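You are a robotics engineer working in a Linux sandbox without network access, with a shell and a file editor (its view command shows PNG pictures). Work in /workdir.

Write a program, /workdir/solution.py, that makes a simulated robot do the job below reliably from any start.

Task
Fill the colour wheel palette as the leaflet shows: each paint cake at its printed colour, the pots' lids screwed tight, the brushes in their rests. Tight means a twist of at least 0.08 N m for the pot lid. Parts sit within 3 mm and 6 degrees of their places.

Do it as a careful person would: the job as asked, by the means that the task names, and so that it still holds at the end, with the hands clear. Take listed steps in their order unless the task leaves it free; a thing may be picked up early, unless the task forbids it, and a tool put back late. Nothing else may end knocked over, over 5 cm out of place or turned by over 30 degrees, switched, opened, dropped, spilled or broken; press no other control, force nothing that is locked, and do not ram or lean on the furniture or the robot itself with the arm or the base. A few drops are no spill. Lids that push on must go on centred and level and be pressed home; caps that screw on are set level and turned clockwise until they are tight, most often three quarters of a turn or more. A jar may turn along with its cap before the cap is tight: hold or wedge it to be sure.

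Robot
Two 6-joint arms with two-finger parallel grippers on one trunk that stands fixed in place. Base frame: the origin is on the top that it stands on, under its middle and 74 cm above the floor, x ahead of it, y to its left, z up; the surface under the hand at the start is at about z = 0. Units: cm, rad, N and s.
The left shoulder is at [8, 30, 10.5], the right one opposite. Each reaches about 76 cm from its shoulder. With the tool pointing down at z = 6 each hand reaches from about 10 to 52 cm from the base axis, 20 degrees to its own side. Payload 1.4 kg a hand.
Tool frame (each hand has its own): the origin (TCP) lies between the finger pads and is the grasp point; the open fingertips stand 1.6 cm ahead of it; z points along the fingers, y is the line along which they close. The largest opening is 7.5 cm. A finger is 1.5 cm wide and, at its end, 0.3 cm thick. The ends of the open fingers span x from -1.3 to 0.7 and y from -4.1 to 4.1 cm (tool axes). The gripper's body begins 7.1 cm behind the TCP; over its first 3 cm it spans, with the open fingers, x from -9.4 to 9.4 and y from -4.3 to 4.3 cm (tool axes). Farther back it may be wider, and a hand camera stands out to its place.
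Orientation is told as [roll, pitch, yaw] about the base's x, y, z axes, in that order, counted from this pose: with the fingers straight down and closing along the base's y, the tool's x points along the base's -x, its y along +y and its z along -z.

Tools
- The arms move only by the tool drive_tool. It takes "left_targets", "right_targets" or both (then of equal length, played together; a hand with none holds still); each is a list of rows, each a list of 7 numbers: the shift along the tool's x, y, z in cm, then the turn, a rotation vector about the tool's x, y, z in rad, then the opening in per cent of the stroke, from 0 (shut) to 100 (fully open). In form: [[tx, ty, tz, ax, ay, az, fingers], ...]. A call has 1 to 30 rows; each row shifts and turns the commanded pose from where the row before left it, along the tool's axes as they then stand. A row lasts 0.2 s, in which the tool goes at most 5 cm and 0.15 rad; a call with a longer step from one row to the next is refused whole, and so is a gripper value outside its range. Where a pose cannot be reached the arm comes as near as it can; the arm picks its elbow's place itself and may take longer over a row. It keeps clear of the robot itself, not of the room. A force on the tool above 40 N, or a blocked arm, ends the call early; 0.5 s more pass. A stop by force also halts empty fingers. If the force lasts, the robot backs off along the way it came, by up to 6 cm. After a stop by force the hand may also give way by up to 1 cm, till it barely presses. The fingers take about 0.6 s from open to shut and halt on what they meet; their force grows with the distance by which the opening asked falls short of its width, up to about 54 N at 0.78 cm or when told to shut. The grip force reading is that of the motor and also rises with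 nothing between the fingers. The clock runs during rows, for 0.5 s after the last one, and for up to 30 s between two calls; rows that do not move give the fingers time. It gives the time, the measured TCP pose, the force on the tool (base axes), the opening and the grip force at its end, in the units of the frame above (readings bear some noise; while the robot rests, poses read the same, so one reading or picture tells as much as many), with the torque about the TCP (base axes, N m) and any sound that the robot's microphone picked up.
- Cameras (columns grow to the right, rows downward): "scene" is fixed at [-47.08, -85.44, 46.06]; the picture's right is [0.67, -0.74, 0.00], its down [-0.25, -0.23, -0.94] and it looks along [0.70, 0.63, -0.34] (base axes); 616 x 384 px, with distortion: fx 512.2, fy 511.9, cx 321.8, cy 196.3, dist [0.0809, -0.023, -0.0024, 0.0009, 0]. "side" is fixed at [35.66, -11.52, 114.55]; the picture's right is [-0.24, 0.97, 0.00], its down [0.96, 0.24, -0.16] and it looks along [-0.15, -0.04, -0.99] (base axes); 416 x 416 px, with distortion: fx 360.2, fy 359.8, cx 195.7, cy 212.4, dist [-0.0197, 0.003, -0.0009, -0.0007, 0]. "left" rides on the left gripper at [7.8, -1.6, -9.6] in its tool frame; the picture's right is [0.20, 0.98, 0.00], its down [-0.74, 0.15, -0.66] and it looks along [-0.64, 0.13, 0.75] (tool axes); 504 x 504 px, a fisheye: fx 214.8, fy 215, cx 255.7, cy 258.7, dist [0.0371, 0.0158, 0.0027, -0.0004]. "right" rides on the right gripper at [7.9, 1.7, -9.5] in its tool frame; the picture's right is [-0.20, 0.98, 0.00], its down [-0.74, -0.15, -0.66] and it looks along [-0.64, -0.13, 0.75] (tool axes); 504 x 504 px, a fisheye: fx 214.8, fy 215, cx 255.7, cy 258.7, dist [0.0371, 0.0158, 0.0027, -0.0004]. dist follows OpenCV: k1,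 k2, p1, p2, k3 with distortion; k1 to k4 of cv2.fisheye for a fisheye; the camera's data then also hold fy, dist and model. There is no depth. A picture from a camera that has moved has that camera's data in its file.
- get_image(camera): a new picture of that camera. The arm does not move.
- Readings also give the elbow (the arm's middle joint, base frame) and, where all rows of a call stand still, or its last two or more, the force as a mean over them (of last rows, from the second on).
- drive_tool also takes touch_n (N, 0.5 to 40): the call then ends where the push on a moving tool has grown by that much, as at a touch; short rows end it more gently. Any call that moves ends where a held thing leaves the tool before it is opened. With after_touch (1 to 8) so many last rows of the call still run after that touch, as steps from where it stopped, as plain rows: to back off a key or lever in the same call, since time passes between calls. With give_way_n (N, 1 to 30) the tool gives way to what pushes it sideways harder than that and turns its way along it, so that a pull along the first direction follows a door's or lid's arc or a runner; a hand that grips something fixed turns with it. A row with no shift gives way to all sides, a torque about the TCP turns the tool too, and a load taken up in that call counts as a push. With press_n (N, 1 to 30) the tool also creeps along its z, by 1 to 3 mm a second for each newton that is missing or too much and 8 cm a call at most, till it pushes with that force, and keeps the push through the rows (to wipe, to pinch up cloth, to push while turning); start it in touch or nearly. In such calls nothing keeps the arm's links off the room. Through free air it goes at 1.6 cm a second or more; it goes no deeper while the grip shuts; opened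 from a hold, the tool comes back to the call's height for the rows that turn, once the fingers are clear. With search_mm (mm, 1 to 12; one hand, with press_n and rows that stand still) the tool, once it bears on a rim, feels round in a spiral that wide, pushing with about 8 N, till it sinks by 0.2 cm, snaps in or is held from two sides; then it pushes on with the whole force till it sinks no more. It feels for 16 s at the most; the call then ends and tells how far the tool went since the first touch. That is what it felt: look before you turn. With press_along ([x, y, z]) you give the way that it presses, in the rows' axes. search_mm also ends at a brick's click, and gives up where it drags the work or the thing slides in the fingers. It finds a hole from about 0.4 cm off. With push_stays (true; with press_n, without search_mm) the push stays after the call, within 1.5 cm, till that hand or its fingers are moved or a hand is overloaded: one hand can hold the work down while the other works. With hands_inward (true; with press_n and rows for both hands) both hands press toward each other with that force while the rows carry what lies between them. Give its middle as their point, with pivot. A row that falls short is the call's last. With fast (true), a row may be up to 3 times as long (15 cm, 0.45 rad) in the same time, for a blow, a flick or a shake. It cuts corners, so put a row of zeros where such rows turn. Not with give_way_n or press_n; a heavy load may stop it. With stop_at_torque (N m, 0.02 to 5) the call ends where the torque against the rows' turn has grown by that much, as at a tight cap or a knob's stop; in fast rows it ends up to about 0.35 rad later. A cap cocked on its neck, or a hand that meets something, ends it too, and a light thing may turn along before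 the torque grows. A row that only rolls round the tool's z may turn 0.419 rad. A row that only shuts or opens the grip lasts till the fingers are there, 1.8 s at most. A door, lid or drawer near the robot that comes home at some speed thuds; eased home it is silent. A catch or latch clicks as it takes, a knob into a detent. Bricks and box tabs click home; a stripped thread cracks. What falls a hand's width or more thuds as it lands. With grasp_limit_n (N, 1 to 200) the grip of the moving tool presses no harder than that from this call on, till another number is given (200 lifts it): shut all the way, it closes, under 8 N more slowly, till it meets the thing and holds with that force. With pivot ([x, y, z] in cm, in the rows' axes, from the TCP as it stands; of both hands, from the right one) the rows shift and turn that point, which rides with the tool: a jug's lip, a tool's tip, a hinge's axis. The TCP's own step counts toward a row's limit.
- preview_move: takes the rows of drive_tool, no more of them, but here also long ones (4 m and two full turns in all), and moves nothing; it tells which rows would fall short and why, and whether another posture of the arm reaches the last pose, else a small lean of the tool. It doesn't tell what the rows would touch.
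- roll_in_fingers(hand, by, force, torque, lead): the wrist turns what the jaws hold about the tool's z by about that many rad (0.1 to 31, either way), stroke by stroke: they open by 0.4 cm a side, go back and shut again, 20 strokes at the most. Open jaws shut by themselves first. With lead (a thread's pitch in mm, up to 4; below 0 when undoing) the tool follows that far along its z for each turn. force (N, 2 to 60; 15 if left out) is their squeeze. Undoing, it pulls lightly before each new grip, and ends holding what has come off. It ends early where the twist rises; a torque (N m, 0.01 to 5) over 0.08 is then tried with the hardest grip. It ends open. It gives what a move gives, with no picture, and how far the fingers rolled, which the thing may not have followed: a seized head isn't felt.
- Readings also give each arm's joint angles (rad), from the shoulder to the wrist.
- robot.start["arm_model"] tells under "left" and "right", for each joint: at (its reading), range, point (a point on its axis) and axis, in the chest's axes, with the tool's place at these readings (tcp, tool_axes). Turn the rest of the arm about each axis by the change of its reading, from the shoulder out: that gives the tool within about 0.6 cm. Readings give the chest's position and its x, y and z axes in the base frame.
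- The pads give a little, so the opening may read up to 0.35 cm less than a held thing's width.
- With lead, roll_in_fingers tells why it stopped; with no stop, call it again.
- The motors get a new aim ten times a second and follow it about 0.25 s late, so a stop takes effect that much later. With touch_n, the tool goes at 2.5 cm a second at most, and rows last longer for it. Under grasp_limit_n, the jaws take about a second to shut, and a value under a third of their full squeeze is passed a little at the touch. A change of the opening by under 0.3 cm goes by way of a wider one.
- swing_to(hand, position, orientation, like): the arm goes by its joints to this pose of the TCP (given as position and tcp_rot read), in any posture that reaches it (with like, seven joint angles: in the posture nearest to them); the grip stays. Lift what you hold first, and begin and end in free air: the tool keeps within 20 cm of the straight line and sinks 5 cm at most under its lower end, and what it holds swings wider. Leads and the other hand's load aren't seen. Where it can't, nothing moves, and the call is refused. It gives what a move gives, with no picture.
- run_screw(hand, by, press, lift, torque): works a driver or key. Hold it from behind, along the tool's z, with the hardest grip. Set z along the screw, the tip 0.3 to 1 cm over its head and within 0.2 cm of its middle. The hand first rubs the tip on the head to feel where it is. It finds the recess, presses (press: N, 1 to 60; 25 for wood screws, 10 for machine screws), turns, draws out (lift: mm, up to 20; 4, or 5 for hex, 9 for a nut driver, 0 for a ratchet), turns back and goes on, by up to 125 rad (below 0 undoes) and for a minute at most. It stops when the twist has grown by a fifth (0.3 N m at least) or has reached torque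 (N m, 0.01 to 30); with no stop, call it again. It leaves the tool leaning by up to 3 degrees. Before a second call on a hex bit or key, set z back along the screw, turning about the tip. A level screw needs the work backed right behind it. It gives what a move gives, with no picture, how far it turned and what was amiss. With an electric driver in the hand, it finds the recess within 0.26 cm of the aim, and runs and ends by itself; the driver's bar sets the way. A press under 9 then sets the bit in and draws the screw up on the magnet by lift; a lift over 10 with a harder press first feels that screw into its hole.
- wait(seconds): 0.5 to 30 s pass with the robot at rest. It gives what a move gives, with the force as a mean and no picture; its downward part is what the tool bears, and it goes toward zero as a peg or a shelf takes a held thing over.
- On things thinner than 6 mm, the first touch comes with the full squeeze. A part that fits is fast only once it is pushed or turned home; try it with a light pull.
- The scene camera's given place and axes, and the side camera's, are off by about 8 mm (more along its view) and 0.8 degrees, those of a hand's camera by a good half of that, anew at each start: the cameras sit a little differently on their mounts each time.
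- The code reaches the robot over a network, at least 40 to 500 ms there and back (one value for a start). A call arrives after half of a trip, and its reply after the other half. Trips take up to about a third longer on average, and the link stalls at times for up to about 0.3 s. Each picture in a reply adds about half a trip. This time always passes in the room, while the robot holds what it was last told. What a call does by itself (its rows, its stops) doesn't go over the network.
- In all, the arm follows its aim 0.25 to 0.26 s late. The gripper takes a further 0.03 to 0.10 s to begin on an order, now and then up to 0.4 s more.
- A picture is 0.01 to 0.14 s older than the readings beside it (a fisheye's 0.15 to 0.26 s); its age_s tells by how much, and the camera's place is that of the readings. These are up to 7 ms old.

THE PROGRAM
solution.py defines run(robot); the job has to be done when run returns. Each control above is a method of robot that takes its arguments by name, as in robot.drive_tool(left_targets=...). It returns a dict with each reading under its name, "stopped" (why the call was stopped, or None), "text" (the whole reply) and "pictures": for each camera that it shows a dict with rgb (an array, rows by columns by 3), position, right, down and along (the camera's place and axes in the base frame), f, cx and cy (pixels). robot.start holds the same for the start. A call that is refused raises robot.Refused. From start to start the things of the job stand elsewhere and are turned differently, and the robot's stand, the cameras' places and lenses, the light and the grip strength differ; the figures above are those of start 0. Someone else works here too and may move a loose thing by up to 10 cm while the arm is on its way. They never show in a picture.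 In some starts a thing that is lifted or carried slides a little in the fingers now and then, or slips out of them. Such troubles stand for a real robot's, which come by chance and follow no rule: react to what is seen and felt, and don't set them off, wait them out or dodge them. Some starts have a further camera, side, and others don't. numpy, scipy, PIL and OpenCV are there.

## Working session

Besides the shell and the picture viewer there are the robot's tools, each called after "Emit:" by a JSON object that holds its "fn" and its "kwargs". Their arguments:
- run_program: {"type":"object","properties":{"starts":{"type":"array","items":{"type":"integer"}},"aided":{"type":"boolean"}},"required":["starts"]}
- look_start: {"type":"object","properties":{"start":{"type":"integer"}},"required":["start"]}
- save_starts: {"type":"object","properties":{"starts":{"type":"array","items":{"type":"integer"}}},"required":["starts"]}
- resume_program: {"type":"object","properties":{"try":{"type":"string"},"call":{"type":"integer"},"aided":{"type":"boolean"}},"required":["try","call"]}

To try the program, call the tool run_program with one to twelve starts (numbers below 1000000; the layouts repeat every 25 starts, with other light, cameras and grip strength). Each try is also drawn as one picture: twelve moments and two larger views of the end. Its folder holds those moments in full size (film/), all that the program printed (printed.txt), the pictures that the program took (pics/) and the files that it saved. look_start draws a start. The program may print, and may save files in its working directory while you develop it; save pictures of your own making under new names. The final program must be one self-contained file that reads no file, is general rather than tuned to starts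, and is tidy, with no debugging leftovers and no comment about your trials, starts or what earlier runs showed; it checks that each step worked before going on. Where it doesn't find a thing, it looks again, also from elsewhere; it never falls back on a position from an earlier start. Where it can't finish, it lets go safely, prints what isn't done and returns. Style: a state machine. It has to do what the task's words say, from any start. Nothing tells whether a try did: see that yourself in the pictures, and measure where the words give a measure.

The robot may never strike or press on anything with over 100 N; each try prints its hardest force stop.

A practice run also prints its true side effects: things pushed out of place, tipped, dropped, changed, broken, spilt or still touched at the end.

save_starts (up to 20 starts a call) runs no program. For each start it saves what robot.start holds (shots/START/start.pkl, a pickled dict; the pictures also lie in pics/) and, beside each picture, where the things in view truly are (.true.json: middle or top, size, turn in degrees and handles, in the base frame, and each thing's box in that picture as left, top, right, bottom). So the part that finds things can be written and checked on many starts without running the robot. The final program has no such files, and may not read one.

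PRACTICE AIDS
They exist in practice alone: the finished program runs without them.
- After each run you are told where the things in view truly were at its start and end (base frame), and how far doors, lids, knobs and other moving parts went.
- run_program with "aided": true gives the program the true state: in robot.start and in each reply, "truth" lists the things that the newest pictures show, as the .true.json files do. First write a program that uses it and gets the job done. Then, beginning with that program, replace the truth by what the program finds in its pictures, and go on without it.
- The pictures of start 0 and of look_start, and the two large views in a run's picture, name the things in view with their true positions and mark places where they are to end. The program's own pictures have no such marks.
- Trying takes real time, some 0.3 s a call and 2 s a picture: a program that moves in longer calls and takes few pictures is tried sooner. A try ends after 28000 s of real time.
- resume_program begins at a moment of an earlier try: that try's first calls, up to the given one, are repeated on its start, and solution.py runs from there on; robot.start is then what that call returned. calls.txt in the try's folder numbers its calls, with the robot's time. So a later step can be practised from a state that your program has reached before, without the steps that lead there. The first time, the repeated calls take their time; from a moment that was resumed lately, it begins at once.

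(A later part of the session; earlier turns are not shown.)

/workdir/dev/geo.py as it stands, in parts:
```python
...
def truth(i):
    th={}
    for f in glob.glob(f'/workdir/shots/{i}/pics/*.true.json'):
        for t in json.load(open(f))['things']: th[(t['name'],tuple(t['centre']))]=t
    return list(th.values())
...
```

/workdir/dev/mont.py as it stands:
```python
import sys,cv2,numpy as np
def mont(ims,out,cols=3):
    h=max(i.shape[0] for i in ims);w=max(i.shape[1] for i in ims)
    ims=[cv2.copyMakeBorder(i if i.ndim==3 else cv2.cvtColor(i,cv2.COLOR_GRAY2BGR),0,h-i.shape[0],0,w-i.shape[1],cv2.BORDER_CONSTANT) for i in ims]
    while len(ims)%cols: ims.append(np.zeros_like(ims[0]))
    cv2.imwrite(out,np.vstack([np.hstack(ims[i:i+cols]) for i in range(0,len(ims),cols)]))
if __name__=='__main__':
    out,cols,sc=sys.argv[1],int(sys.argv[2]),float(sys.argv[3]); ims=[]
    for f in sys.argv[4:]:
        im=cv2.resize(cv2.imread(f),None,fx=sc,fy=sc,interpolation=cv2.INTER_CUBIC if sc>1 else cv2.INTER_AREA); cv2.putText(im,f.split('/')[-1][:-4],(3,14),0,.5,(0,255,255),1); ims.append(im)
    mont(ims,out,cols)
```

```bash
cd /workdir; ls; ls src dev runs; cat src/a_head.py src/b_shapes.py
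```

```text
dev
pics
runs
shots
solution.py
src
start0
v
dev:
all.pkl
ba.pkl
ba.py
err.py
err2.py
fing.py
fing2.py
geo.py
kin0.py
lib.py
log.py
m1.py
mont.py
views.pkl
xlib.py

runs:
003_start0
004_start0
005_start0
005_start10
005_start4
005_start5
006_start25

src:
a_head.py
b_shapes.py
c_models.py
d_vision.py
"""Fill the colour wheel palette as its leaflet shows."""
import itertools
import math

import cv2
import numpy as np
from scipy.optimize import least_squares
from scipy.spatial.transform import Rotation

# ------------------------------------------------------------------ geometry (cm, rad)

UP = np.array([0.0, 0.0, 1.0])
TOOL_DOWN = np.diag([-1.0, 1.0, -1.0])


def turn(vector):
    return Rotation.from_rotvec(vector).as_matrix()


def turn_of(matrix):
    return Rotation.from_matrix(matrix).as_rotvec()


def about(axis, angle):
    """Rotation matrices about a coordinate axis, for any array of angles."""
    angle = np.asarray(angle, float)
    i, j = (axis + 1) % 3, (axis + 2) % 3
    m = np.zeros(angle.shape + (3, 3))
    m[..., axis, axis] = 1.0
    m[..., i, i] = m[..., j, j] = np.cos(angle)
    m[..., j, i] = np.sin(angle)
    m[..., i, j] = -m[..., j, i]
    return m


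def pose(position=(0.0, 0.0, 0.0), rotation=None):
    position = np.asarray(position, float)
    rotation = np.eye(3) if rotation is None else rotation
    m = np.zeros(np.broadcast_shapes(position.shape[:-1], rotation.shape[:-2]) + (4, 4))
    m[..., :3, :3], m[..., :3, 3], m[..., 3, 3] = rotation, position, 1.0
    return m


def flat(x, y, z=0.0, yaw=0.0):
    return pose((x, y, z), about(2, yaw))


def inv(m):
    return np.linalg.inv(m)


def carry(m, points):
    """Points of a pose's frame, in the frame that the pose is given in."""
    return np.asarray(points, float) @ m[:3, :3].T + m[:3, 3]


def shifted(m, shift):
    m = m.copy()
    m[..., :3, 3] += shift
    return m


def nudged(m, step):
    """A pose moved by a shift and a turn along its own axes."""
    return m @ pose(step[:3], turn(step[3:]))


def between(a, b):
    """The step that takes pose a to pose b."""
    m = inv(a) @ b
    return np.r_[m[:3, 3], turn_of(m[:3, :3])]


def yaw_of(m):
    return math.atan2(m[1, 0] - m[0, 1], m[0, 0] + m[1, 1])


def tilt_of(m):
    return math.acos(np.clip(m[2, 2], -1.0, 1.0))


def wrapped(angle, period=2 * math.pi):
    return (angle + period / 2) % period - period / 2


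def norm(v):
    return np.linalg.norm(v, axis=-1)


def unit(v):
    return v / (norm(v)[..., None] + 1e-12)


class Solids:
    """Prisms on rounded rectangles: (pose, half length, half width, corner radius, low, high)."""

    def __init__(self, items=()):
        self.items = list(items)
        sizes = np.array([item[1:] for item in self.items], float).reshape(-1, 5)
        frames = np.array([item[0] @ flat(0, 0, (item[4] + item[5]) / 2) for item in self.items])
        self.frames = frames.reshape(-1, 4, 4)
        self.half = np.c_[sizes[:, :2], (sizes[:, 4] - sizes[:, 3]) / 2]
        self.corner = sizes[:, 2]

    def gap_to(self, k, points):
        """Signed distance of points from the k-th solid."""
        local = np.abs((points - self.frames[k, :3, 3]) @ self.frames[k, :3, :3]) - self.half[k]
        x, y, z = local[..., 0] + self.corner[k], local[..., 1] + self.corner[k], local[..., 2]
        side = (np.hypot(np.maximum(x, 0), np.maximum(y, 0))
                + np.minimum(np.maximum(x, y), 0) - self.corner[k])
        return np.hypot(np.maximum(side, 0), np.maximum(z, 0)) + np.minimum(np.maximum(side, z), 0)

    def gap(self, points, limit=8.0):
        """Distance of points from the nearest solid, told up to the limit."""
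        listed = points.reshape(-1, 3)
        x, y, z = listed.T.copy()
        gaps = np.full(len(listed), limit)
        for k, frame in enumerate(self.frames):
            middle, reach = frame[:3, 3], np.abs(frame[:3, :3]) @ self.half[k] + limit
            near = np.flatnonzero((abs(x - middle[0]) < reach[0]) & (abs(y - middle[1]) < reach[1])
                                  & (abs(z - middle[2]) < reach[2]))
            if len(near):
                gaps[near] = np.minimum(gaps[near], self.gap_to(k, listed[near]))
        return gaps.reshape(points.shape[:-1])

    def hide(self, eye, points, margin=0.12):
        """Which points lie behind a solid, seen from the eye."""
        hidden = np.zeros(len(points), bool)
        far = norm(points - eye)
        rays = unit(points - eye)
        for k, frame in enumerate(self.frames):
            reach = norm(self.half[k]) + margin
            nearest = rays @ (frame[:3, 3] - eye)
            miss = norm(eye + rays * nearest[:, None] - frame[:3, 3])
            some = np.flatnonzero((miss < reach) & (nearest - reach < far) & ~hidden)
            if len(some):
                steps = nearest[some, None] + np.linspace(-reach, reach, int(reach * 5) + 3)
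                steps = np.minimum(steps, far[some, None] - 0.25)
                hidden[some] = self.gap_to(k, eye + rays[some, None] * steps[..., None]).min(1) < margin
        return hidden


def outline(a, b, corner, spacing=0.35):
    """Points round a rounded rectangle, with their outward normals."""
    points, normals = [], []
    arc = max(1, round(corner * math.pi / 2 / spacing))
    for quarter in range(4):
        ahead, aside = (a, b) if quarter % 2 == 0 else (b, a)
        spin = about(2, quarter * math.pi / 2)
        count = round(2 * (aside - corner) / spacing)
        for t in (np.arange(count) + 0.5) / max(count, 1):
            points.append(spin @ (ahead, (2 * t - 1) * (aside - corner), 0))
            normals.append(spin[:, 0])
        for angle in (np.arange(arc) + 0.5) / arc * math.pi / 2:
            normal = np.array([math.cos(angle), math.sin(angle), 0])
            points.append(spin @ ((ahead - corner, aside - corner, 0) + corner * normal))
            normals.append(spin @ normal)
    return np.array(points), np.array(normals)


class Shape:
    """The edges that a thing shows, and the room that it takes.

    An edge is a row of: point, direction, the side on which the thing lies, and the normal of a
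    face that has to look at the eye for the edge to show (or zero).
    """

    def __init__(self, bright=False):
        self.bright = bright
        self.lines = np.zeros((0, 4, 3))
        self.walls, self.solids = [], []

    def add(self, points, along, inward, facing=(0, 0, 0)):
        rows = np.stack(np.broadcast_arrays(points, along, inward, facing), -2)
        self.lines = np.concatenate([self.lines, rows.reshape(-1, 4, 3)])
        return self

    def top(self, a, b, corner, z, at=(0, 0), side=1, spacing=0.35):
        points, normals = outline(a, b, corner, spacing)
        return self.add(points + (*at, z), np.cross(UP, normals), -side * normals)

    def foot(self, a, b, corner, z, spacing=0.35):
        points, normals = outline(a, b, corner, spacing)
        return self.add(points + (0, 0, z), np.cross(UP, normals), UP, normals)

    def rim(self, a, b, corner, wall, z, at=(0, 0), spacing=0.5):
        self.top(a, b, corner, z, at, -1, spacing)
        return self.top(a + wall, b + wall, corner + wall, z, at, 1, spacing)

    def wall(self, a, b, corner, low, high):
        self.walls.append((*outline(a, b, corner, 0.05), np.arange(low + 0.2, high - 0.1, 0.25)))
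        return self

    def solid(self, a, b, corner, low, high, frame=None):
        self.solids.append((np.eye(4) if frame is None else frame, a, b, corner, low, high))
        return self

    def solids_at(self, place):
        return [(place @ item[0],) + item[1:] for item in self.solids]

    def edges(self, eye):
        """The edges that show from the eye, which is given in the thing's frame."""
        facing = self.lines[:, 3]
        rows = [self.lines[((unit(eye - self.lines[:, 0]) * facing).sum(1) > 0.1) | ~facing.any(1), :3]]
        for points, normals, heights in self.walls:
            seen = ((eye - points) * normals).sum(1) > 0
            for k in np.flatnonzero(seen != np.roll(seen, 1)):
                inward = unit(np.cross(UP, eye - points[k]))
                inward *= -np.sign(inward @ points[k])
                rows.append([(points[k] + z * UP, UP, inward) for z in heights])
        rows = np.concatenate(rows)
        if len(self.solids) > 1 and not self.bright:
            rows = rows[~Solids(self.solids).hide(eye, rows[:, 0], -0.1)]
        return rows


class Spindle(Shape):
    """A thin round thing along x, given by (x, radius) pairs, with marks across it."""

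    def __init__(self, profile, marks):
        super().__init__()
        self.profile, self.marks = np.array(profile), marks

    def radius(self, x):
        return np.interp(x, *self.profile.T)

    def edges(self, eye):
        axis, rows = np.array([1.0, 0, 0]), []
        toward = unit(eye * (0, 1, 1))
        across = np.cross(axis, toward)
        for x in np.arange(self.profile[0, 0] + 0.3, self.profile[-1, 0] - 0.3, 0.35):
            slope = (self.radius(x + 0.1) - self.radius(x - 0.1)) / 0.2
            rows += [(x * axis + s * self.radius(x) * across, axis + s * slope * across, -s * across)
                     for s in (1, -1)]
        for x, side in self.marks:
            for angle in np.linspace(-0.7, 0.7, 7):
                c, s = math.cos(angle), math.sin(angle)
                rows.append((x * axis + self.radius(x) * (c * toward + s * across),
                             c * across - s * toward, side * axis))
        return np.array(rows)
```

```bash
cd /workdir; cat src/c_models.py src/d_vision.py; cat dev/lib.py dev/m1.py
```

```text
# ------------------------------------------------------------------ the hand and the kit

FINGER_FRONT, FINGER_END = 0.65, 1.6
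FINGER_THICK = ((-5.5, -3.6, -2.4, -1.4, 1.3, 1.6), (2.5, 1.68, 1.16, 0.72, 0.26, 0.22))
FINGER_BACK = ((-5.0, -2.4, -0.8, 0.6, 1.3, 1.6), (-9.0, -4.15, -2.5, -1.44, -0.7, -0.55))
FULL_OPENING = 7.5


def finger_shape(opening):
    """The outline of the open fingers; they are darker than what lies behind them."""
    shape = Shape(bright=True)
    for side in (1, -1):
        outer = [(FINGER_FRONT, opening / 2 + np.interp(z, *FINGER_THICK), z) for z in (1.3, -1.4, -2.4, -3.6)]
        inner = [(x, opening / 2 + y, z) for x, y, z in
                 ((-0.62, 0.0, 1.3), (-1.44, 0.02, 0.6), (-2.5, 0.04, -0.8), (-4.15, 0.19, -2.4))]
        for line, outward in ((outer, side), (inner, -side)):
            line = np.array(line) * (1, side, 1)
            for a, b in zip(line, line[1:]):
                count = round(norm(b - a) / 0.25)
                shape.add(a + np.outer((np.arange(count) + 0.5) / count, b - a), unit(b - a), (0, outward, 0))
        shape.add([(0.5, side * (opening / 2 + 0.15), FINGER_END)] * 2, (0, 1, 0), (0.5, 0, 0.7))
    return shape


BOARD_HALF, BOARD_TOP = (16.5, 14.2), 1.2
WHEEL = np.array([-5.0, 2.2])
WHEEL_COLOURS = ("red", "orange", "yellow", "green", "teal", "blue", "purple", "pink")
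WELLS = {name: WHEEL + 7.2 * np.array([math.cos(k * math.pi / 4), math.sin(k * math.pi / 4)])
         for k, name in enumerate(WHEEL_COLOURS)}
WELLS.update(black=WHEEL + (8.8, 8.8), white=WHEEL + (-8.8, 8.8),
             grey=WHEEL + (-8.8, -8.8), brown=WHEEL + (8.8, -8.8))
POT_SOCKETS = ((11.8, 10.0), (11.8, 2.2))
SPONGE_SOCKET = (11.8, -5.2)


def palette_shape():
    shape = Shape(bright=True)
    points, normals = outline(BOARD_HALF[0] - 0.08, BOARD_HALF[1] - 0.08, 0.3, 0.8)
    shape.add(points + (0, 0, BOARD_TOP - 0.08), np.cross(UP, normals), -normals, -normals)
    shape.add(points + (0, 0, 0.08), np.cross(UP, normals), UP, normals)
    shape.top(4.68, 4.68, 4.68, BOARD_TOP, WHEEL, -1, 0.6)
    for name, well in WELLS.items():
        shape.rim(1.94, 1.94, 1.94, 0.23, BOARD_TOP + 0.7, well)
        if name in ("black", "brown"):
            shape.top(0.8, 0.8, 0.8, BOARD_TOP, well, -1)
    shape.rim(2.82, 2.82, 2.82, 0.27, BOARD_TOP + 0.7, WHEEL)
    for socket in POT_SOCKETS:
        shape.rim(2.34, 2.34, 0.05, 0.23, BOARD_TOP + 1.4, socket)
    shape.rim(2.74, 1.85, 0.05, 0.23, BOARD_TOP + 0.8, SPONGE_SOCKET)
    return shape


PALETTE = palette_shape()


# ------------------------------------------------------------------ pictures

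class View:
    """A picture of a hand's camera, with the poses of the camera and the tool."""

    def __init__(self, picture, camera, tool, opening):
        self.camera, self.tool, self.opening = camera, tool, opening
        self.focal = np.array([picture["f"], picture["fy"]], float)
        self.middle = np.array([picture["cx"], picture["cy"]], float)
        self.dist = np.asarray(picture["dist"], float)
        self.rgb = cv2.GaussianBlur(np.asarray(picture["rgb"], np.float32), (0, 0), 0.7)

    @property
    def eye(self):
        return self.camera[:3, 3]

    def pixels(self, points):
        local = (points - self.eye) @ self.camera[:3, :3]
        off = np.hypot(local[..., 0], local[..., 1]) + 1e-9
        angle = np.minimum(np.arctan2(off, local[..., 2]), 1.6)
        bent = angle * np.polyval(np.r_[self.dist[::-1], 1.0], angle ** 2)
        return self.middle + self.focal * local[..., :2] * (bent / off)[..., None]

    def colours(self, pixels):
        listed = np.asarray(pixels, np.float32).reshape(-1, 2)
        padded = np.resize(listed, (math.ceil(len(listed) / 512) or 1, 512, 2))
        found = cv2.remap(self.rgb, padded, None, cv2.INTER_CUBIC)
        return np.maximum(found.reshape(-1, 3)[:len(listed)], 0).reshape(pixels.shape[:-1] + (3,))

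    def framed(self, points):
        pixels = self.pixels(points)
        size = self.rgb.shape[1::-1]
        return ((norm(pixels - self.middle) < 0.48 * size[0]) & (pixels > 5).all(-1)
                & (pixels < np.subtract(size, 6)).all(-1))

    def shows(self, points, margin=0.15):
        """Which points lie in the picture and not behind the hand."""
        into_tool = inv(self.tool)
        eye = carry(into_tool, self.eye)
        rays = carry(into_tool, points) - eye
        inner = self.opening / 2 - margin
        shown = self.framed(points)
        for axis, level in ((0, FINGER_FRONT + margin), (1, inner), (1, -inner)):
            share = (level - eye[axis]) / np.where(rays[..., axis] == 0, 1e-9, rays[..., axis])
            x, y, z = np.moveaxis(eye + rays * share[..., None], -1, 0)
            finger = ((x < FINGER_FRONT + margin + 0.01) & (z < FINGER_END + margin)
                      & (x > np.interp(z, *FINGER_BACK) - margin) & (abs(y) > inner - 0.01)
                      & (abs(y) < inner + np.interp(z, *FINGER_THICK) + 2 * margin))
            body = (axis == 0) & (z < -4.0) & (abs(y) < 8.5)
            shown &= ~((finger | body) & (share > 0) & (share < 1))
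        return shown


class Fit:
    """A pose found in a picture, with the share and number of its edges that the picture bears out."""

    def __init__(self, place, share=0.0, count=0, spread=None):
        self.place, self.share, self.count = place, share, count
        self.spread = np.full(6, np.inf) if spread is None else spread


def edge_candidates(view, points, along, inward, reach, bright):
    """Steps in colour across each model edge: their distances and strengths, and the lines' normals."""
    pixels = view.pixels(points)
    tangent = unit(view.pixels(points + 0.02 * along) - pixels)
    normal = tangent[:, ::-1] * (1, -1)
    normal *= np.where(((view.pixels(points + 0.02 * inward) - pixels) * normal).sum(1) < 0, -1, 1)[:, None]
    offsets = np.arange(-reach - 1, reach + 3.1, 0.5)
    line = pixels[:, None] + offsets[:, None] * normal[:, None]
    colour = sum(view.colours(line + s * tangent[:, None]) for s in (-1.2, 0, 1.2)) / 3
    change = (colour[:, 2:] - colour[:, :-2]) / (colour[:, 1:-1].mean(2, keepdims=True) / 2
                                                 + colour.mean((1, 2), keepdims=True) / 2 + 20)
    level = change.mean(2)
    step = level if bright else np.hypot(level, 1.2 * norm(change - level[..., None]))
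    before, here, after = step[:, :-6], step[:, 1:-5], step[:, 2:-4]
    peak = (here > before) & (here >= after) & (here > (0.012 if bright else 0.018))
    distance = offsets[2:-6] + 0.25 * (before - after) / np.minimum(before - 2 * here + after, -1e-6)
    strength = peak * np.minimum(here / (0.06 if bright else 0.12), 1.0)
    if not bright:
        own = unit(np.median(colour[:, -4:], axis=(0, 1)) + 10)
        strength *= 0.25 + 0.75 * np.exp(-(norm(unit(colour[:, 6:-2] + 10) - own) / 0.2) ** 2)
    return pixels, normal, np.where(peak, distance, 0.0), strength


def fit_shape(view, shape, start, slack, blockers=None, reach=6.0, prior=None, margin=0.15):
    """Move a shape from its start till its edges lie on those of the picture.

    slack tells how far it may well be off the prior pose, along and about its own axes.
    """
    prior = start if prior is None else prior
    stiffness = np.diag(1.0 / np.square(slack))
    place, scales = start, [reach * 0.6 ** k for k in range(6) if reach * 0.6 ** k > 2.2] + [2.0, 2.0]
    for scale in scales:
        rows = shape.edges(carry(inv(place), view.eye))
        points = carry(place, rows[:, 0])
        shown = view.shows(points, margin) if margin is not None else view.framed(points)
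        if blockers is not None:
            shown &= ~blockers.hide(view.eye, points)
        if shown.sum() < 10:
            return Fit(start)
        rows, points = rows[shown], points[shown]
        pixels, normal, distance, strength = edge_candidates(
            view, points, rows[:, 1] @ place[:3, :3].T, rows[:, 2] @ place[:3, :3].T,
            math.ceil(scale), shape.bright)
        slope = np.stack([((view.pixels(points + 0.01 * axis) - pixels) * normal).sum(1) / 0.01
                          for axis in place[:3, :3].T], 1)
        jacobian = np.c_[slope, np.cross(rows[:, 0], slope)]
        astray, step = between(prior, place), np.zeros(6)
        for width in scale * np.array([0.7, 0.55, 0.45, 0.4]):
            left = distance - (jacobian @ step)[:, None]
            liking = strength * np.exp(-0.5 * (left / width) ** 2)
            best = liking.argmax(1), np.arange(len(left))
            left, liking = left.T[best], liking.T[best]
            weighted = jacobian.T * liking / width ** 2
            hessian = weighted @ jacobian + stiffness
            step += np.linalg.solve(hessian, weighted @ left - stiffness @ (astray + step))
        place = nudged(place, step)
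    good = (abs(left) < 0.9) & (liking > 0.05)
    return Fit(place, good.mean(), int(good.sum()), np.sqrt(np.diag(np.linalg.inv(hessian))))


def likeliest(view, shape, starts, blockers=None, keep=3, margin=0.15):
    """Of many like poses, those few that lay a shape's edges on the strongest steps in colour."""
    middle = starts[len(starts) // 2]
    rows = shape.edges(carry(inv(middle), view.eye))
    if blockers is not None:
        rows = rows[~blockers.hide(view.eye, carry(middle, rows[:, 0]))]
    rows = rows[::max(1, len(rows) // 250)]
    points, along, inward = np.einsum("kij,nrj->rkni", starts[:, :3, :3], rows)
    points = points + starts[:, None, :3, 3]
    pixels = view.pixels(points)
    normal = unit(view.pixels(points + 0.02 * along) - pixels)[..., ::-1] * (1, -1)
    normal *= np.sign(((view.pixels(points + 0.02 * inward) - pixels) * normal).sum(-1))[..., None]
    inside, outside = view.colours(pixels + 1.3 * normal), view.colours(pixels - 1.3 * normal)
    change = (inside - outside) / ((inside + outside).mean(-1, keepdims=True) / 2 + 20)
    step = np.clip((change.mean(-1) if shape.bright else norm(change) / 2) / 0.15, -0.5, 1)
    shown = view.shows(points, margin) if margin is not None else view.framed(points)
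    score = (step * shown).sum(1) / (shown.sum(1) + 0.2 * len(rows) + 1)
    chosen = []
    for k in np.argsort(-score):
        if all(norm(pixels[k] - pixels[j]).mean() > 3 for j in chosen):
            chosen.append(k)
            if len(chosen) == keep:
                break
    return starts[chosen]


def spread_round(place, **ranges):
    """Poses on a grid about a pose: x, y, z, yaw and so on, each as (farthest, step) in its axes."""
    axes = []
    for name in ("x", "y", "z", "roll", "pitch", "yaw"):
        farthest, step = ranges.get(name, (0, 1))
        axes.append(step * np.arange(-round(farthest / step), round(farthest / step) + 1))
    grid = np.array(list(itertools.product(*axes)), float)
    return place @ pose(grid[:, :3], turn(grid[:, 3:]))

import sys,glob,pickle,json,time; sys.path.insert(0,'/workdir/dev')
for _f in sorted(glob.glob('/workdir/src/[a-z]_*.py')): exec(compile(open(_f).read(),_f,'exec'))
import geo
from mont import mont
from xlib import rpy
np.set_printoptions(linewidth=200,suppress=True,precision=3)
def draw(v,items,box=None,s=2,gam=.8):
    x0,y0,x1,y1=box or (0,0,504,340)
    im=cv2.resize((255*(np.clip(v.rgb,0,255)[max(y0,0):y1,max(x0,0):x1,::-1]/255)**gam).astype('u1'),None,fx=s,fy=s,interpolation=cv2.INTER_CUBIC)
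    for sh,T in items:
        P=carry(T,sh.edges(carry(inv(T),v.eye))[:,0])
        for u in v.pixels(P): cv2.circle(im,tuple(((u-[max(x0,0),max(y0,0)]+.5)*s-.5).round().astype(int).tolist()),1 if s>=2 else 0,(0,0,255),-1)
    return im
def around(v,p,r=45):
    u=v.pixels(np.array(p,float)).astype(int); return (u[0]-r,u[1]-r,u[0]+r,u[1]+r)
def rawviews(run):
    L=pickle.load(open(run+'/log.pkl','rb'));fs=[f for f in sorted(glob.glob(run+'/pics/*.png')) if '/000_' not in f];out=[];last=None
    for n,kw,r in L:
        if n in('drive_tool','wait','roll_in_fingers'): last=r
        if n=='get_image':
            p=geo.load(fs[len(out)]);s=kw['camera']
            v=View(p,pose(p['position'],Rotation.from_matrix(geo.Rof(p)).as_matrix()),pose(last[s+'_position'],rpy(*last[s+'_tcp_rot'])),last[s+'_opening']);v.side=s;v.read=last;v.pic=p;out.append(v)
    return L[0][2],out
from lib import *
ALL={}
for run in ('005_start0','005_start4','005_start5','005_start10','006_start25'):
    st,V=rawviews('/workdir/runs/'+run);pal=[t for t in st['truth'] if 'palette' in t['name']][0];Tp=flat(*pal['centre'][:2],0,np.radians(pal['yaw']));out=[];t=time.time()
    for v in V:
        S=likeliest(v,PALETTE,spread_round(Tp,x=(2.4,.3),y=(2.4,.3),yaw=(.06,.03)),margin=1.2)
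        f=max((fit_shape(v,PALETTE,s,[2,2,1,.08,.08,.08],reach=9,margin=1.2) for s in S),key=lambda f:f.share);v.fit=f
        v.read_cam=v.camera;E=Tp@inv(f.place);v.camera=E@v.camera;v.tool=E@v.tool;out.append('%.2f/%d'%(f.share,f.count))
    print(run,round((time.time()-t)/len(V),2),' '.join(out));ALL[run]=(st['truth'],Tp,[{k:a for k,a in v.__dict__.items() if k not in('rgb','fit')}|{'share':v.fit.share,'count':v.fit.count} for v in V])
pickle.dump(ALL,open('all.pkl','wb'))
```

```bash
cd /workdir; cat dev/geo.py dev/mont.py dev/xlib.py dev/log.py dev/kin0.py; cat solution.py
```

```text
import numpy as np, cv2, json, pickle, glob
from scipy.spatial.transform import Rotation as Rot
def load(png):
    d=json.load(open(png.replace('.png','.json')))
    for k in ('position','right','down','along','dist'): d[k]=np.array(d[k],float)
    d['rgb']=cv2.imread(png)[:,:,::-1].copy(); return d
def Rof(p): return np.array([p['right'],p['down'],p['along']]).T
def K(p): return np.array([[p['f'],0,p['cx']],[0,p['fy'],p['cy']],[0,0,1.]])
def rays(p,uv):
    uv=np.array(uv,float).reshape(-1,1,2)
    if p['model']=='fisheye': n=cv2.fisheye.undistortPoints(uv,K(p),p['dist'])
    else: n=cv2.undistortPoints(uv,K(p),p['dist'])
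    n=n.reshape(-1,2); d=np.c_[n,np.ones(len(n))]@Rof(p).T
    return d/np.linalg.norm(d,axis=1)[:,None]
def onz(p,uv,z):
    d=rays(p,uv); return p['position']+d*((z-p['position'][2])/d[:,2])[:,None]
def tri(obs):
    A=np.zeros((3,3));b=np.zeros(3)
    for p,uv in obs:
        d=rays(p,uv)[0];M=np.eye(3)-np.outer(d,d);A+=M;b+=M@p['position']
    return np.linalg.solve(A,b)
def truth(i):
    th={}
    for f in glob.glob(f'/workdir/shots/{i}/pics/*.true.json'):
        for t in json.load(open(f))['things']: th[(t['name'],tuple(t['centre']))]=t
    return list(th.values())
def proj(p,P):
    c=(np.asarray(P,float)-p['position'])@Rof(p)
    r=np.hypot(c[...,0],c[...,1])+1e-12
    if p['model']=='fisheye':
        t=np.arctan2(r,c[...,2]);k=p['dist'];t2=t*t
        s=t*(1+t2*(k[0]+t2*(k[1]+t2*(k[2]+t2*k[3]))))/r
        return np.stack([p['cx']+p['f']*c[...,0]*s,p['cy']+p['fy']*c[...,1]*s],-1)
    x=c[...,0]/c[...,2];y=c[...,1]/c[...,2];k=p['dist'];r2=x*x+y*y;s=1+r2*(k[0]+r2*(k[1]+r2*k[4]))
    return np.stack([p['cx']+p['f']*(x*s+2*k[2]*x*y+k[3]*(r2+2*x*x)),p['cy']+p['fy']*(y*s+k[2]*(r2+2*y*y)+2*k[3]*x*y)],-1)
def plane(p,o,u,v,w,h,s):
    a,b=np.meshgrid(np.arange(0,w,1/s),np.arange(0,h,1/s))
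    uv=proj(p,np.array(o)+a[...,None]*np.array(u)+b[...,None]*np.array(v)).astype(np.float32)
    return cv2.remap(p['rgb'][:,:,::-1],uv[...,0],uv[...,1],cv2.INTER_CUBIC)
import sys,cv2,numpy as np
def mont(ims,out,cols=3):
    h=max(i.shape[0] for i in ims);w=max(i.shape[1] for i in ims)
    ims=[cv2.copyMakeBorder(i if i.ndim==3 else cv2.cvtColor(i,cv2.COLOR_GRAY2BGR),0,h-i.shape[0],0,w-i.shape[1],cv2.BORDER_CONSTANT) for i in ims]
    while len(ims)%cols: ims.append(np.zeros_like(ims[0]))
    cv2.imwrite(out,np.vstack([np.hstack(ims[i:i+cols]) for i in range(0,len(ims),cols)]))
if __name__=='__main__':
    out,cols,sc=sys.argv[1],int(sys.argv[2]),float(sys.argv[3]); ims=[]
    for f in sys.argv[4:]:
        im=cv2.resize(cv2.imread(f),None,fx=sc,fy=sc,interpolation=cv2.INTER_CUBIC if sc>1 else cv2.INTER_AREA); cv2.putText(im,f.split('/')[-1][:-4],(3,14),0,.5,(0,255,255),1); ims.append(im)
    mont(ims,out,cols)
import numpy as np, pickle, time
from scipy.spatial.transform import Rotation as Rot
R0=np.diag([-1.,1,-1])
def rpy(r,p,y): return Rot.from_euler('xyz',[r,p,y]).as_matrix()@R0
class A:
    def __init__(s,robot,side):
        s.r=robot;s.side=side;st=robot.start
        s.p=np.array(st[side+'_position']);s.R=rpy(*st[side+'_tcp_rot']);s.g=100;s.last=st
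    def rows(s,p,R,g=None,v=4.,w=.14,n=None):
        p=np.array(p,float);g=s.g if g is None else g
        rv=Rot.from_matrix(s.R.T@R).as_rotvec()
        n=n or max(1,int(np.ceil(max(np.linalg.norm(p-s.p)/v,np.linalg.norm(rv)/w))))
        out=[];d=(p-s.p)/n;dR=Rot.from_rotvec(rv/n).as_matrix();Rc=s.R
        for i in range(n):
            out.append([*map(float,Rc.T@d),*map(float,rv/n),float(g)]);Rc=Rc@dR
        s.p=p;s.R=R;s.g=g;return out
    def go(s,p,R=None,g=None,v=4.,n=None,still=0,**kw):
        rows=s.rows(p,s.R if R is None else R,g,v,n=n)+[[0,0,0,0,0,0,s.g]]*still
        for i in range(0,len(rows),30):
            t=time.time()
            r=s.r.drive_tool(**{s.side+'_targets':rows[i:i+30]},**kw)
        s.last=r;s.show(r);return r
    def show(s,r):
        m=np.array(r[s.side+'_position']);Rm=rpy(*r[s.side+'_tcp_rot'])
        print(s.side,'t',r['time_s'],'cmd',s.p.round(2),'err',(m-s.p).round(2),'rot',np.degrees(Rot.from_matrix(Rm@s.R.T).as_rotvec()).round(1),'F',r[s.side+'_wrist_force'],'T',r[s.side+'_ft_torque'],'op',r[s.side+'_opening'],r[s.side+'_gripper_force'],'stop',r['stopped'],list(r.get('pictures',{})))
import pickle as _pk, time as _tm
class Logged:
    def __init__(s,r): s._r=r; s.log=[]; s.start=r.start; s.Refused=r.Refused; s.log.append(('start',{},s._cl(r.start)))
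    def _cl(s,r): return {k:(v if k!='pictures' else {c:{a:b for a,b in p.items() if a!='rgb'} for c,p in v.items()}) for k,v in r.items()}
    def __getattr__(s,n):
        f=getattr(s._r,n)
        def g(**kw):
            r=f(**kw); s.log.append((n,kw,s._cl(r))); return r
        return g
    def note(s,*a): s.log.append(('note',a,None))
    def save(s): _pk.dump(s.log,open('log.pkl','wb'))
import numpy as np
from scipy.spatial.transform import Rotation as Rot
def rx(a): return Rot.from_rotvec([a,0,0]).as_matrix()
def ry(a): return Rot.from_rotvec([0,a,0]).as_matrix()
def rz(a): return Rot.from_rotvec([0,0,a]).as_matrix()
GEO=[2.0,10.5,26.4,25.22,-0.2402,7.44,16.53,4.36]
def canon(side,j):
    s=1 if side=='right' else -1
    return np.array([s*j[0],j[1],j[3],j[4],s*(j[5]-np.pi/2),s*j[6]])
def fk(side,q,G=GEO):
    b=np.array([6,-30 if side=='right' else 30,0.]);Z=rz(q[0])
    e=lambda a:np.array([np.sin(a),0,np.cos(a)])
    t=q[1]+q[2]+q[3]
    W=b+Z@(np.array([G[0],0,G[1]])+G[2]*e(q[1])+G[3]*e(q[1]+q[2]+G[4])+G[5]*e(t))
    R=Z@ry(t)@rx(q[4])@rz(q[5])
    return W+R@np.array([G[7],0,G[6]]),R
def ik(side,p,R,G=GEO):
    b=np.array([6,-30 if side=='right' else 30,0.])
    W=p-R@np.array([G[7],0,G[6]])-b
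    q0=np.arctan2(W[1],W[0]);M=rz(q0).T@R
    q4=-np.arcsin(M[1,2]);t=np.arctan2(M[0,2],M[2,2])%(2*np.pi);q5=np.arctan2(M[1,0],M[1,1])
    r=np.hypot(W[0],W[1])-G[0]-G[5]*np.sin(t);z=W[2]-G[1]-G[5]*np.cos(t)
    el=np.arccos(np.clip((r*r+z*z-G[2]**2-G[3]**2)/(2*G[2]*G[3]),-1,1))
    q1=np.arctan2(r,z)-np.arctan2(G[3]*np.sin(el),G[2]+G[3]*np.cos(el));q2=el-G[4]
    return np.array([q0,q1,q2,t-q1-q2,q4,q5])
import numpy as np, pickle, time
from scipy.spatial.transform import Rotation as Rot
R0=np.diag([-1.,1,-1])
def rpy(r,p,y): return Rot.from_euler('xyz',[r,p,y]).as_matrix()@R0
class A:
    def __init__(s,robot,side):
        s.r=robot;s.side=side;st=robot.start
        s.p=np.array(st[side+'_position']);s.R=rpy(*st[side+'_tcp_rot']);s.g=100;s.last=st
    def rows(s,p,R,g=None,v=4.,w=.14,n=None):
        p=np.array(p,float);g=s.g if g is None else g
        rv=Rot.from_matrix(s.R.T@R).as_rotvec()
        n=n or max(1,int(np.ceil(max(np.linalg.norm(p-s.p)/v,np.linalg.norm(rv)/w))))
        out=[];d=(p-s.p)/n;dR=Rot.from_rotvec(rv/n).as_matrix();Rc=s.R
        for i in range(n):
            out.append([*map(float,Rc.T@d),*map(float,rv/n),float(g)]);Rc=Rc@dR
        s.p=p;s.R=R;s.g=g;return out
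    def go(s,p,R=None,g=None,v=4.,n=None,still=0,**kw):
        rows=s.rows(p,s.R if R is None else R,g,v,n=n)+[[0,0,0,0,0,0,s.g]]*still
        for i in range(0,len(rows),30):
            t=time.time()
            r=s.r.drive_tool(**{s.side+'_targets':rows[i:i+30]},**kw)
        s.last=r;s.show(r);return r
    def show(s,r):
        m=np.array(r[s.side+'_position']);Rm=rpy(*r[s.side+'_tcp_rot'])
        print(s.side,'t',r['time_s'],'cmd',s.p.round(2),'err',(m-s.p).round(2),'rot',np.degrees(Rot.from_matrix(Rm@s.R.T).as_rotvec()).round(1),'F',r[s.side+'_wrist_force'],'T',r[s.side+'_ft_torque'],'op',r[s.side+'_opening'],r[s.side+'_gripper_force'],'stop',r['stopped'],list(r.get('pictures',{})))
import pickle as _pk, time as _tm
class Logged:
    def __init__(s,r): s._r=r; s.log=[]; s.start=r.start; s.Refused=r.Refused; s.log.append(('start',{},s._cl(r.start)))
    def _cl(s,r): return {k:(v if k!='pictures' else {c:{a:b for a,b in p.items() if a!='rgb'} for c,p in v.items()}) for k,v in r.items()}
    def __getattr__(s,n):
        f=getattr(s._r,n)
        def g(**kw):
            r=f(**kw); s.log.append((n,kw,s._cl(r))); return r
        return g
    def note(s,*a): s.log.append(('note',a,None))
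    def save(s): _pk.dump(s.log,open('log.pkl','wb'))
def run(robot):
    robot=Logged(robot)
    try: main(robot)
    finally: robot.save()
def main(robot):
    R=A(robot,'right');R.show=lambda r:0
    def go(p,pitch,yaw,roll=0,pic=True):
        r=R.go(p,rpy(0,-pitch,yaw)@Rot.from_rotvec([0,0,roll]).as_matrix(),still=2)
        if 'out of reach' in r['text']:
            print(p,r['text'].split('elbow')[-1][:200]); R.p=np.array(r['right_position']); R.R=rpy(*r['right_tcp_rot'])
        if pic: robot.get_image(camera='right')
    go([28,-55,13],.2,-.8,pic=False)
    go([44,-47,12],.4,-.4)
    go([50,-47,7],.4,-.1)
    go([51,-44,7],.4,-.5)
    go([51,-50,7],.4,.1)
    go([49,-54,7],.35,-.4)
    go([44,-48,10],.3,-.9)
    go([46,-50,14],.6,-.3,pic=False)
    go([56,-35.5,17.5],1.3,0)
    go([55,-35.5,15],1.25,0)
    go([55.5,-34,13],1.1,0)
    go([55,-22,13],1.1,0)
    go([57,-27,22],1.25,0)
    go([40,-30,14],.4,0,pic=False)
    go([27,-14,6],.2,.6)
    go([24,-13,5.5],.2,1.2)
    go([25,-17,5.5],.3,.2)
    go([22,-10,5.5],.4,1.5)
    go([28,-30,10],.2,0,pic=False)
    go([23,-46,5],.45,-.9)
    go([30,-41,8],.5,-.7)
    go([38,-41,9],.5,-.4)
    go([27,-55,6],.4,-.9)
    go([34,-20,12],.3,.2,pic=False)
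    go([42,1,7],.5,.7)
    go([48,4,6],.6,.7)
    pass
```

View /workdir/start0/pics/000_scene.png

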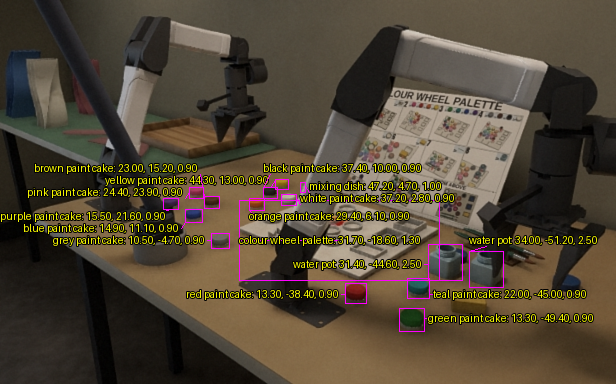

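```bash
cd /workdir; python dev/mont.py v/a.png 4 0.8 $(ls runs/006_start25/pics/*right.png | grep -v /000_ | head -21 | sed -n '1,6p;12,21p'); cat runs/006_start25/printed.txt | head -30; python - <<'E'
import sys; sys.path.insert(0,'dev')
import geo
for t in geo.truth(25): print(t)
E
```

```text
{'name': 'colour wheel palette', 'centre': [31.7, -18.6, 1.3], 'size': [33.0, 28.4, 2.6], 'yaw': -88.0, 'tilt': 0, 'foot_top_z': [0.0, 2.6], 'box': [-4, 95, 63, 208]}
{'name': 'yellow paint cake', 'centre': [44.3, 13.0, 0.9], 'size': [3.6, 3.6, 1.8], 'yaw': 129.0, 'tilt': 0, 'foot_top_z': [0.0, 1.8], 'box': [100, 183, 135, 219]}
{'name': 'orange paint cake', 'centre': [29.4, 6.1, 0.9], 'size': [3.6, 3.6, 1.8], 'yaw': -100.0, 'tilt': 0, 'foot_top_z': [0.0, 1.8], 'box': [20, 29, 92, 105]}
{'name': 'red paint cake', 'centre': [13.3, -38.4, 0.9], 'size': [3.6, 3.6, 1.8], 'yaw': -7.0, 'tilt': 0, 'foot_top_z': [0.0, 1.8]}
{'name': 'pink paint cake', 'centre': [24.4, 23.9, 0.9], 'size': [3.6, 3.6, 1.8], 'yaw': 141.0, 'tilt': 0, 'foot_top_z': [0.0, 1.8], 'box': [207, -4, 261, 36]}
{'name': 'purple paint cake', 'centre': [15.5, 21.6, 0.9], 'size': [3.6, 3.6, 1.8], 'yaw': -1.0, 'tilt': 0, 'foot_top_z': [0.0, 1.8]}
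{'name': 'blue paint cake', 'centre': [14.9, 11.1, 0.9], 'size': [3.6, 3.6, 1.8], 'yaw': 111.0, 'tilt': 0, 'foot_top_z': [0.0, 1.8]}
{'name': 'teal paint cake', 'centre': [22.0, -45.0, 0.9], 'size': [3.6, 3.6, 1.8], 'yaw': 97.0, 'tilt': 0, 'foot_top_z': [0.0, 1.8]}
{'name': 'green paint cake', 'centre': [13.3, -49.4, 0.9], 'size': [3.6, 3.6, 1.8], 'yaw': 43.0, 'tilt': 0, 'foot_top_z': [0.0, 1.8]}
{'name': 'white paint cake', 'centre': [37.2, 2.8, 0.9], 'size': [3.6, 3.6, 1.8], 'yaw': -62.0, 'tilt': 0, 'foot_top_z': [0.0, 1.8], 'box': [20, 115, 66, 165]}
{'name': 'black paint cake', 'centre': [37.4, 10.0, 0.9], 'size': [3.6, 3.6, 1.8], 'yaw': 84.0, 'tilt': 0, 'foot_top_z': [0.0, 1.8], 'box': [66, 119, 112, 166]}
{'name': 'brown paint cake', 'centre': [23.0, 15.2, 0.9], 'size': [3.6, 3.6, 1.8], 'yaw': -107.0, 'tilt': 0, 'foot_top_z': [0.0, 1.8]}
{'name': 'grey paint cake', 'centre': [10.5, -4.7, 0.9], 'size': [3.6, 3.6, 1.8], 'yaw': -102.0, 'tilt': 0, 'foot_top_z': [0.0, 1.8]}
{'name': 'mixing dish', 'centre': [47.2, 4.7, 1.0], 'size': [5.4, 5.4, 2.0], 'yaw': -122.0, 'tilt': 0, 'foot_top_z': [0.0, 2.0], 'box': [50, 189, 93, 236]}
{'name': 'water pot', 'centre': [31.4, -44.6, 2.5], 'size': [4.4, 4.4, 5.0], 'yaw': -94.0, 'tilt': 0, 'foot_top_z': [0.0, 5.0]}
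{'name': 'water pot', 'centre': [34.0, -51.2, 2.5], 'size': [4.4, 4.4, 5.0], 'yaw': -87.0, 'tilt': 0, 'foot_top_z': [0.0, 5.0]}
```

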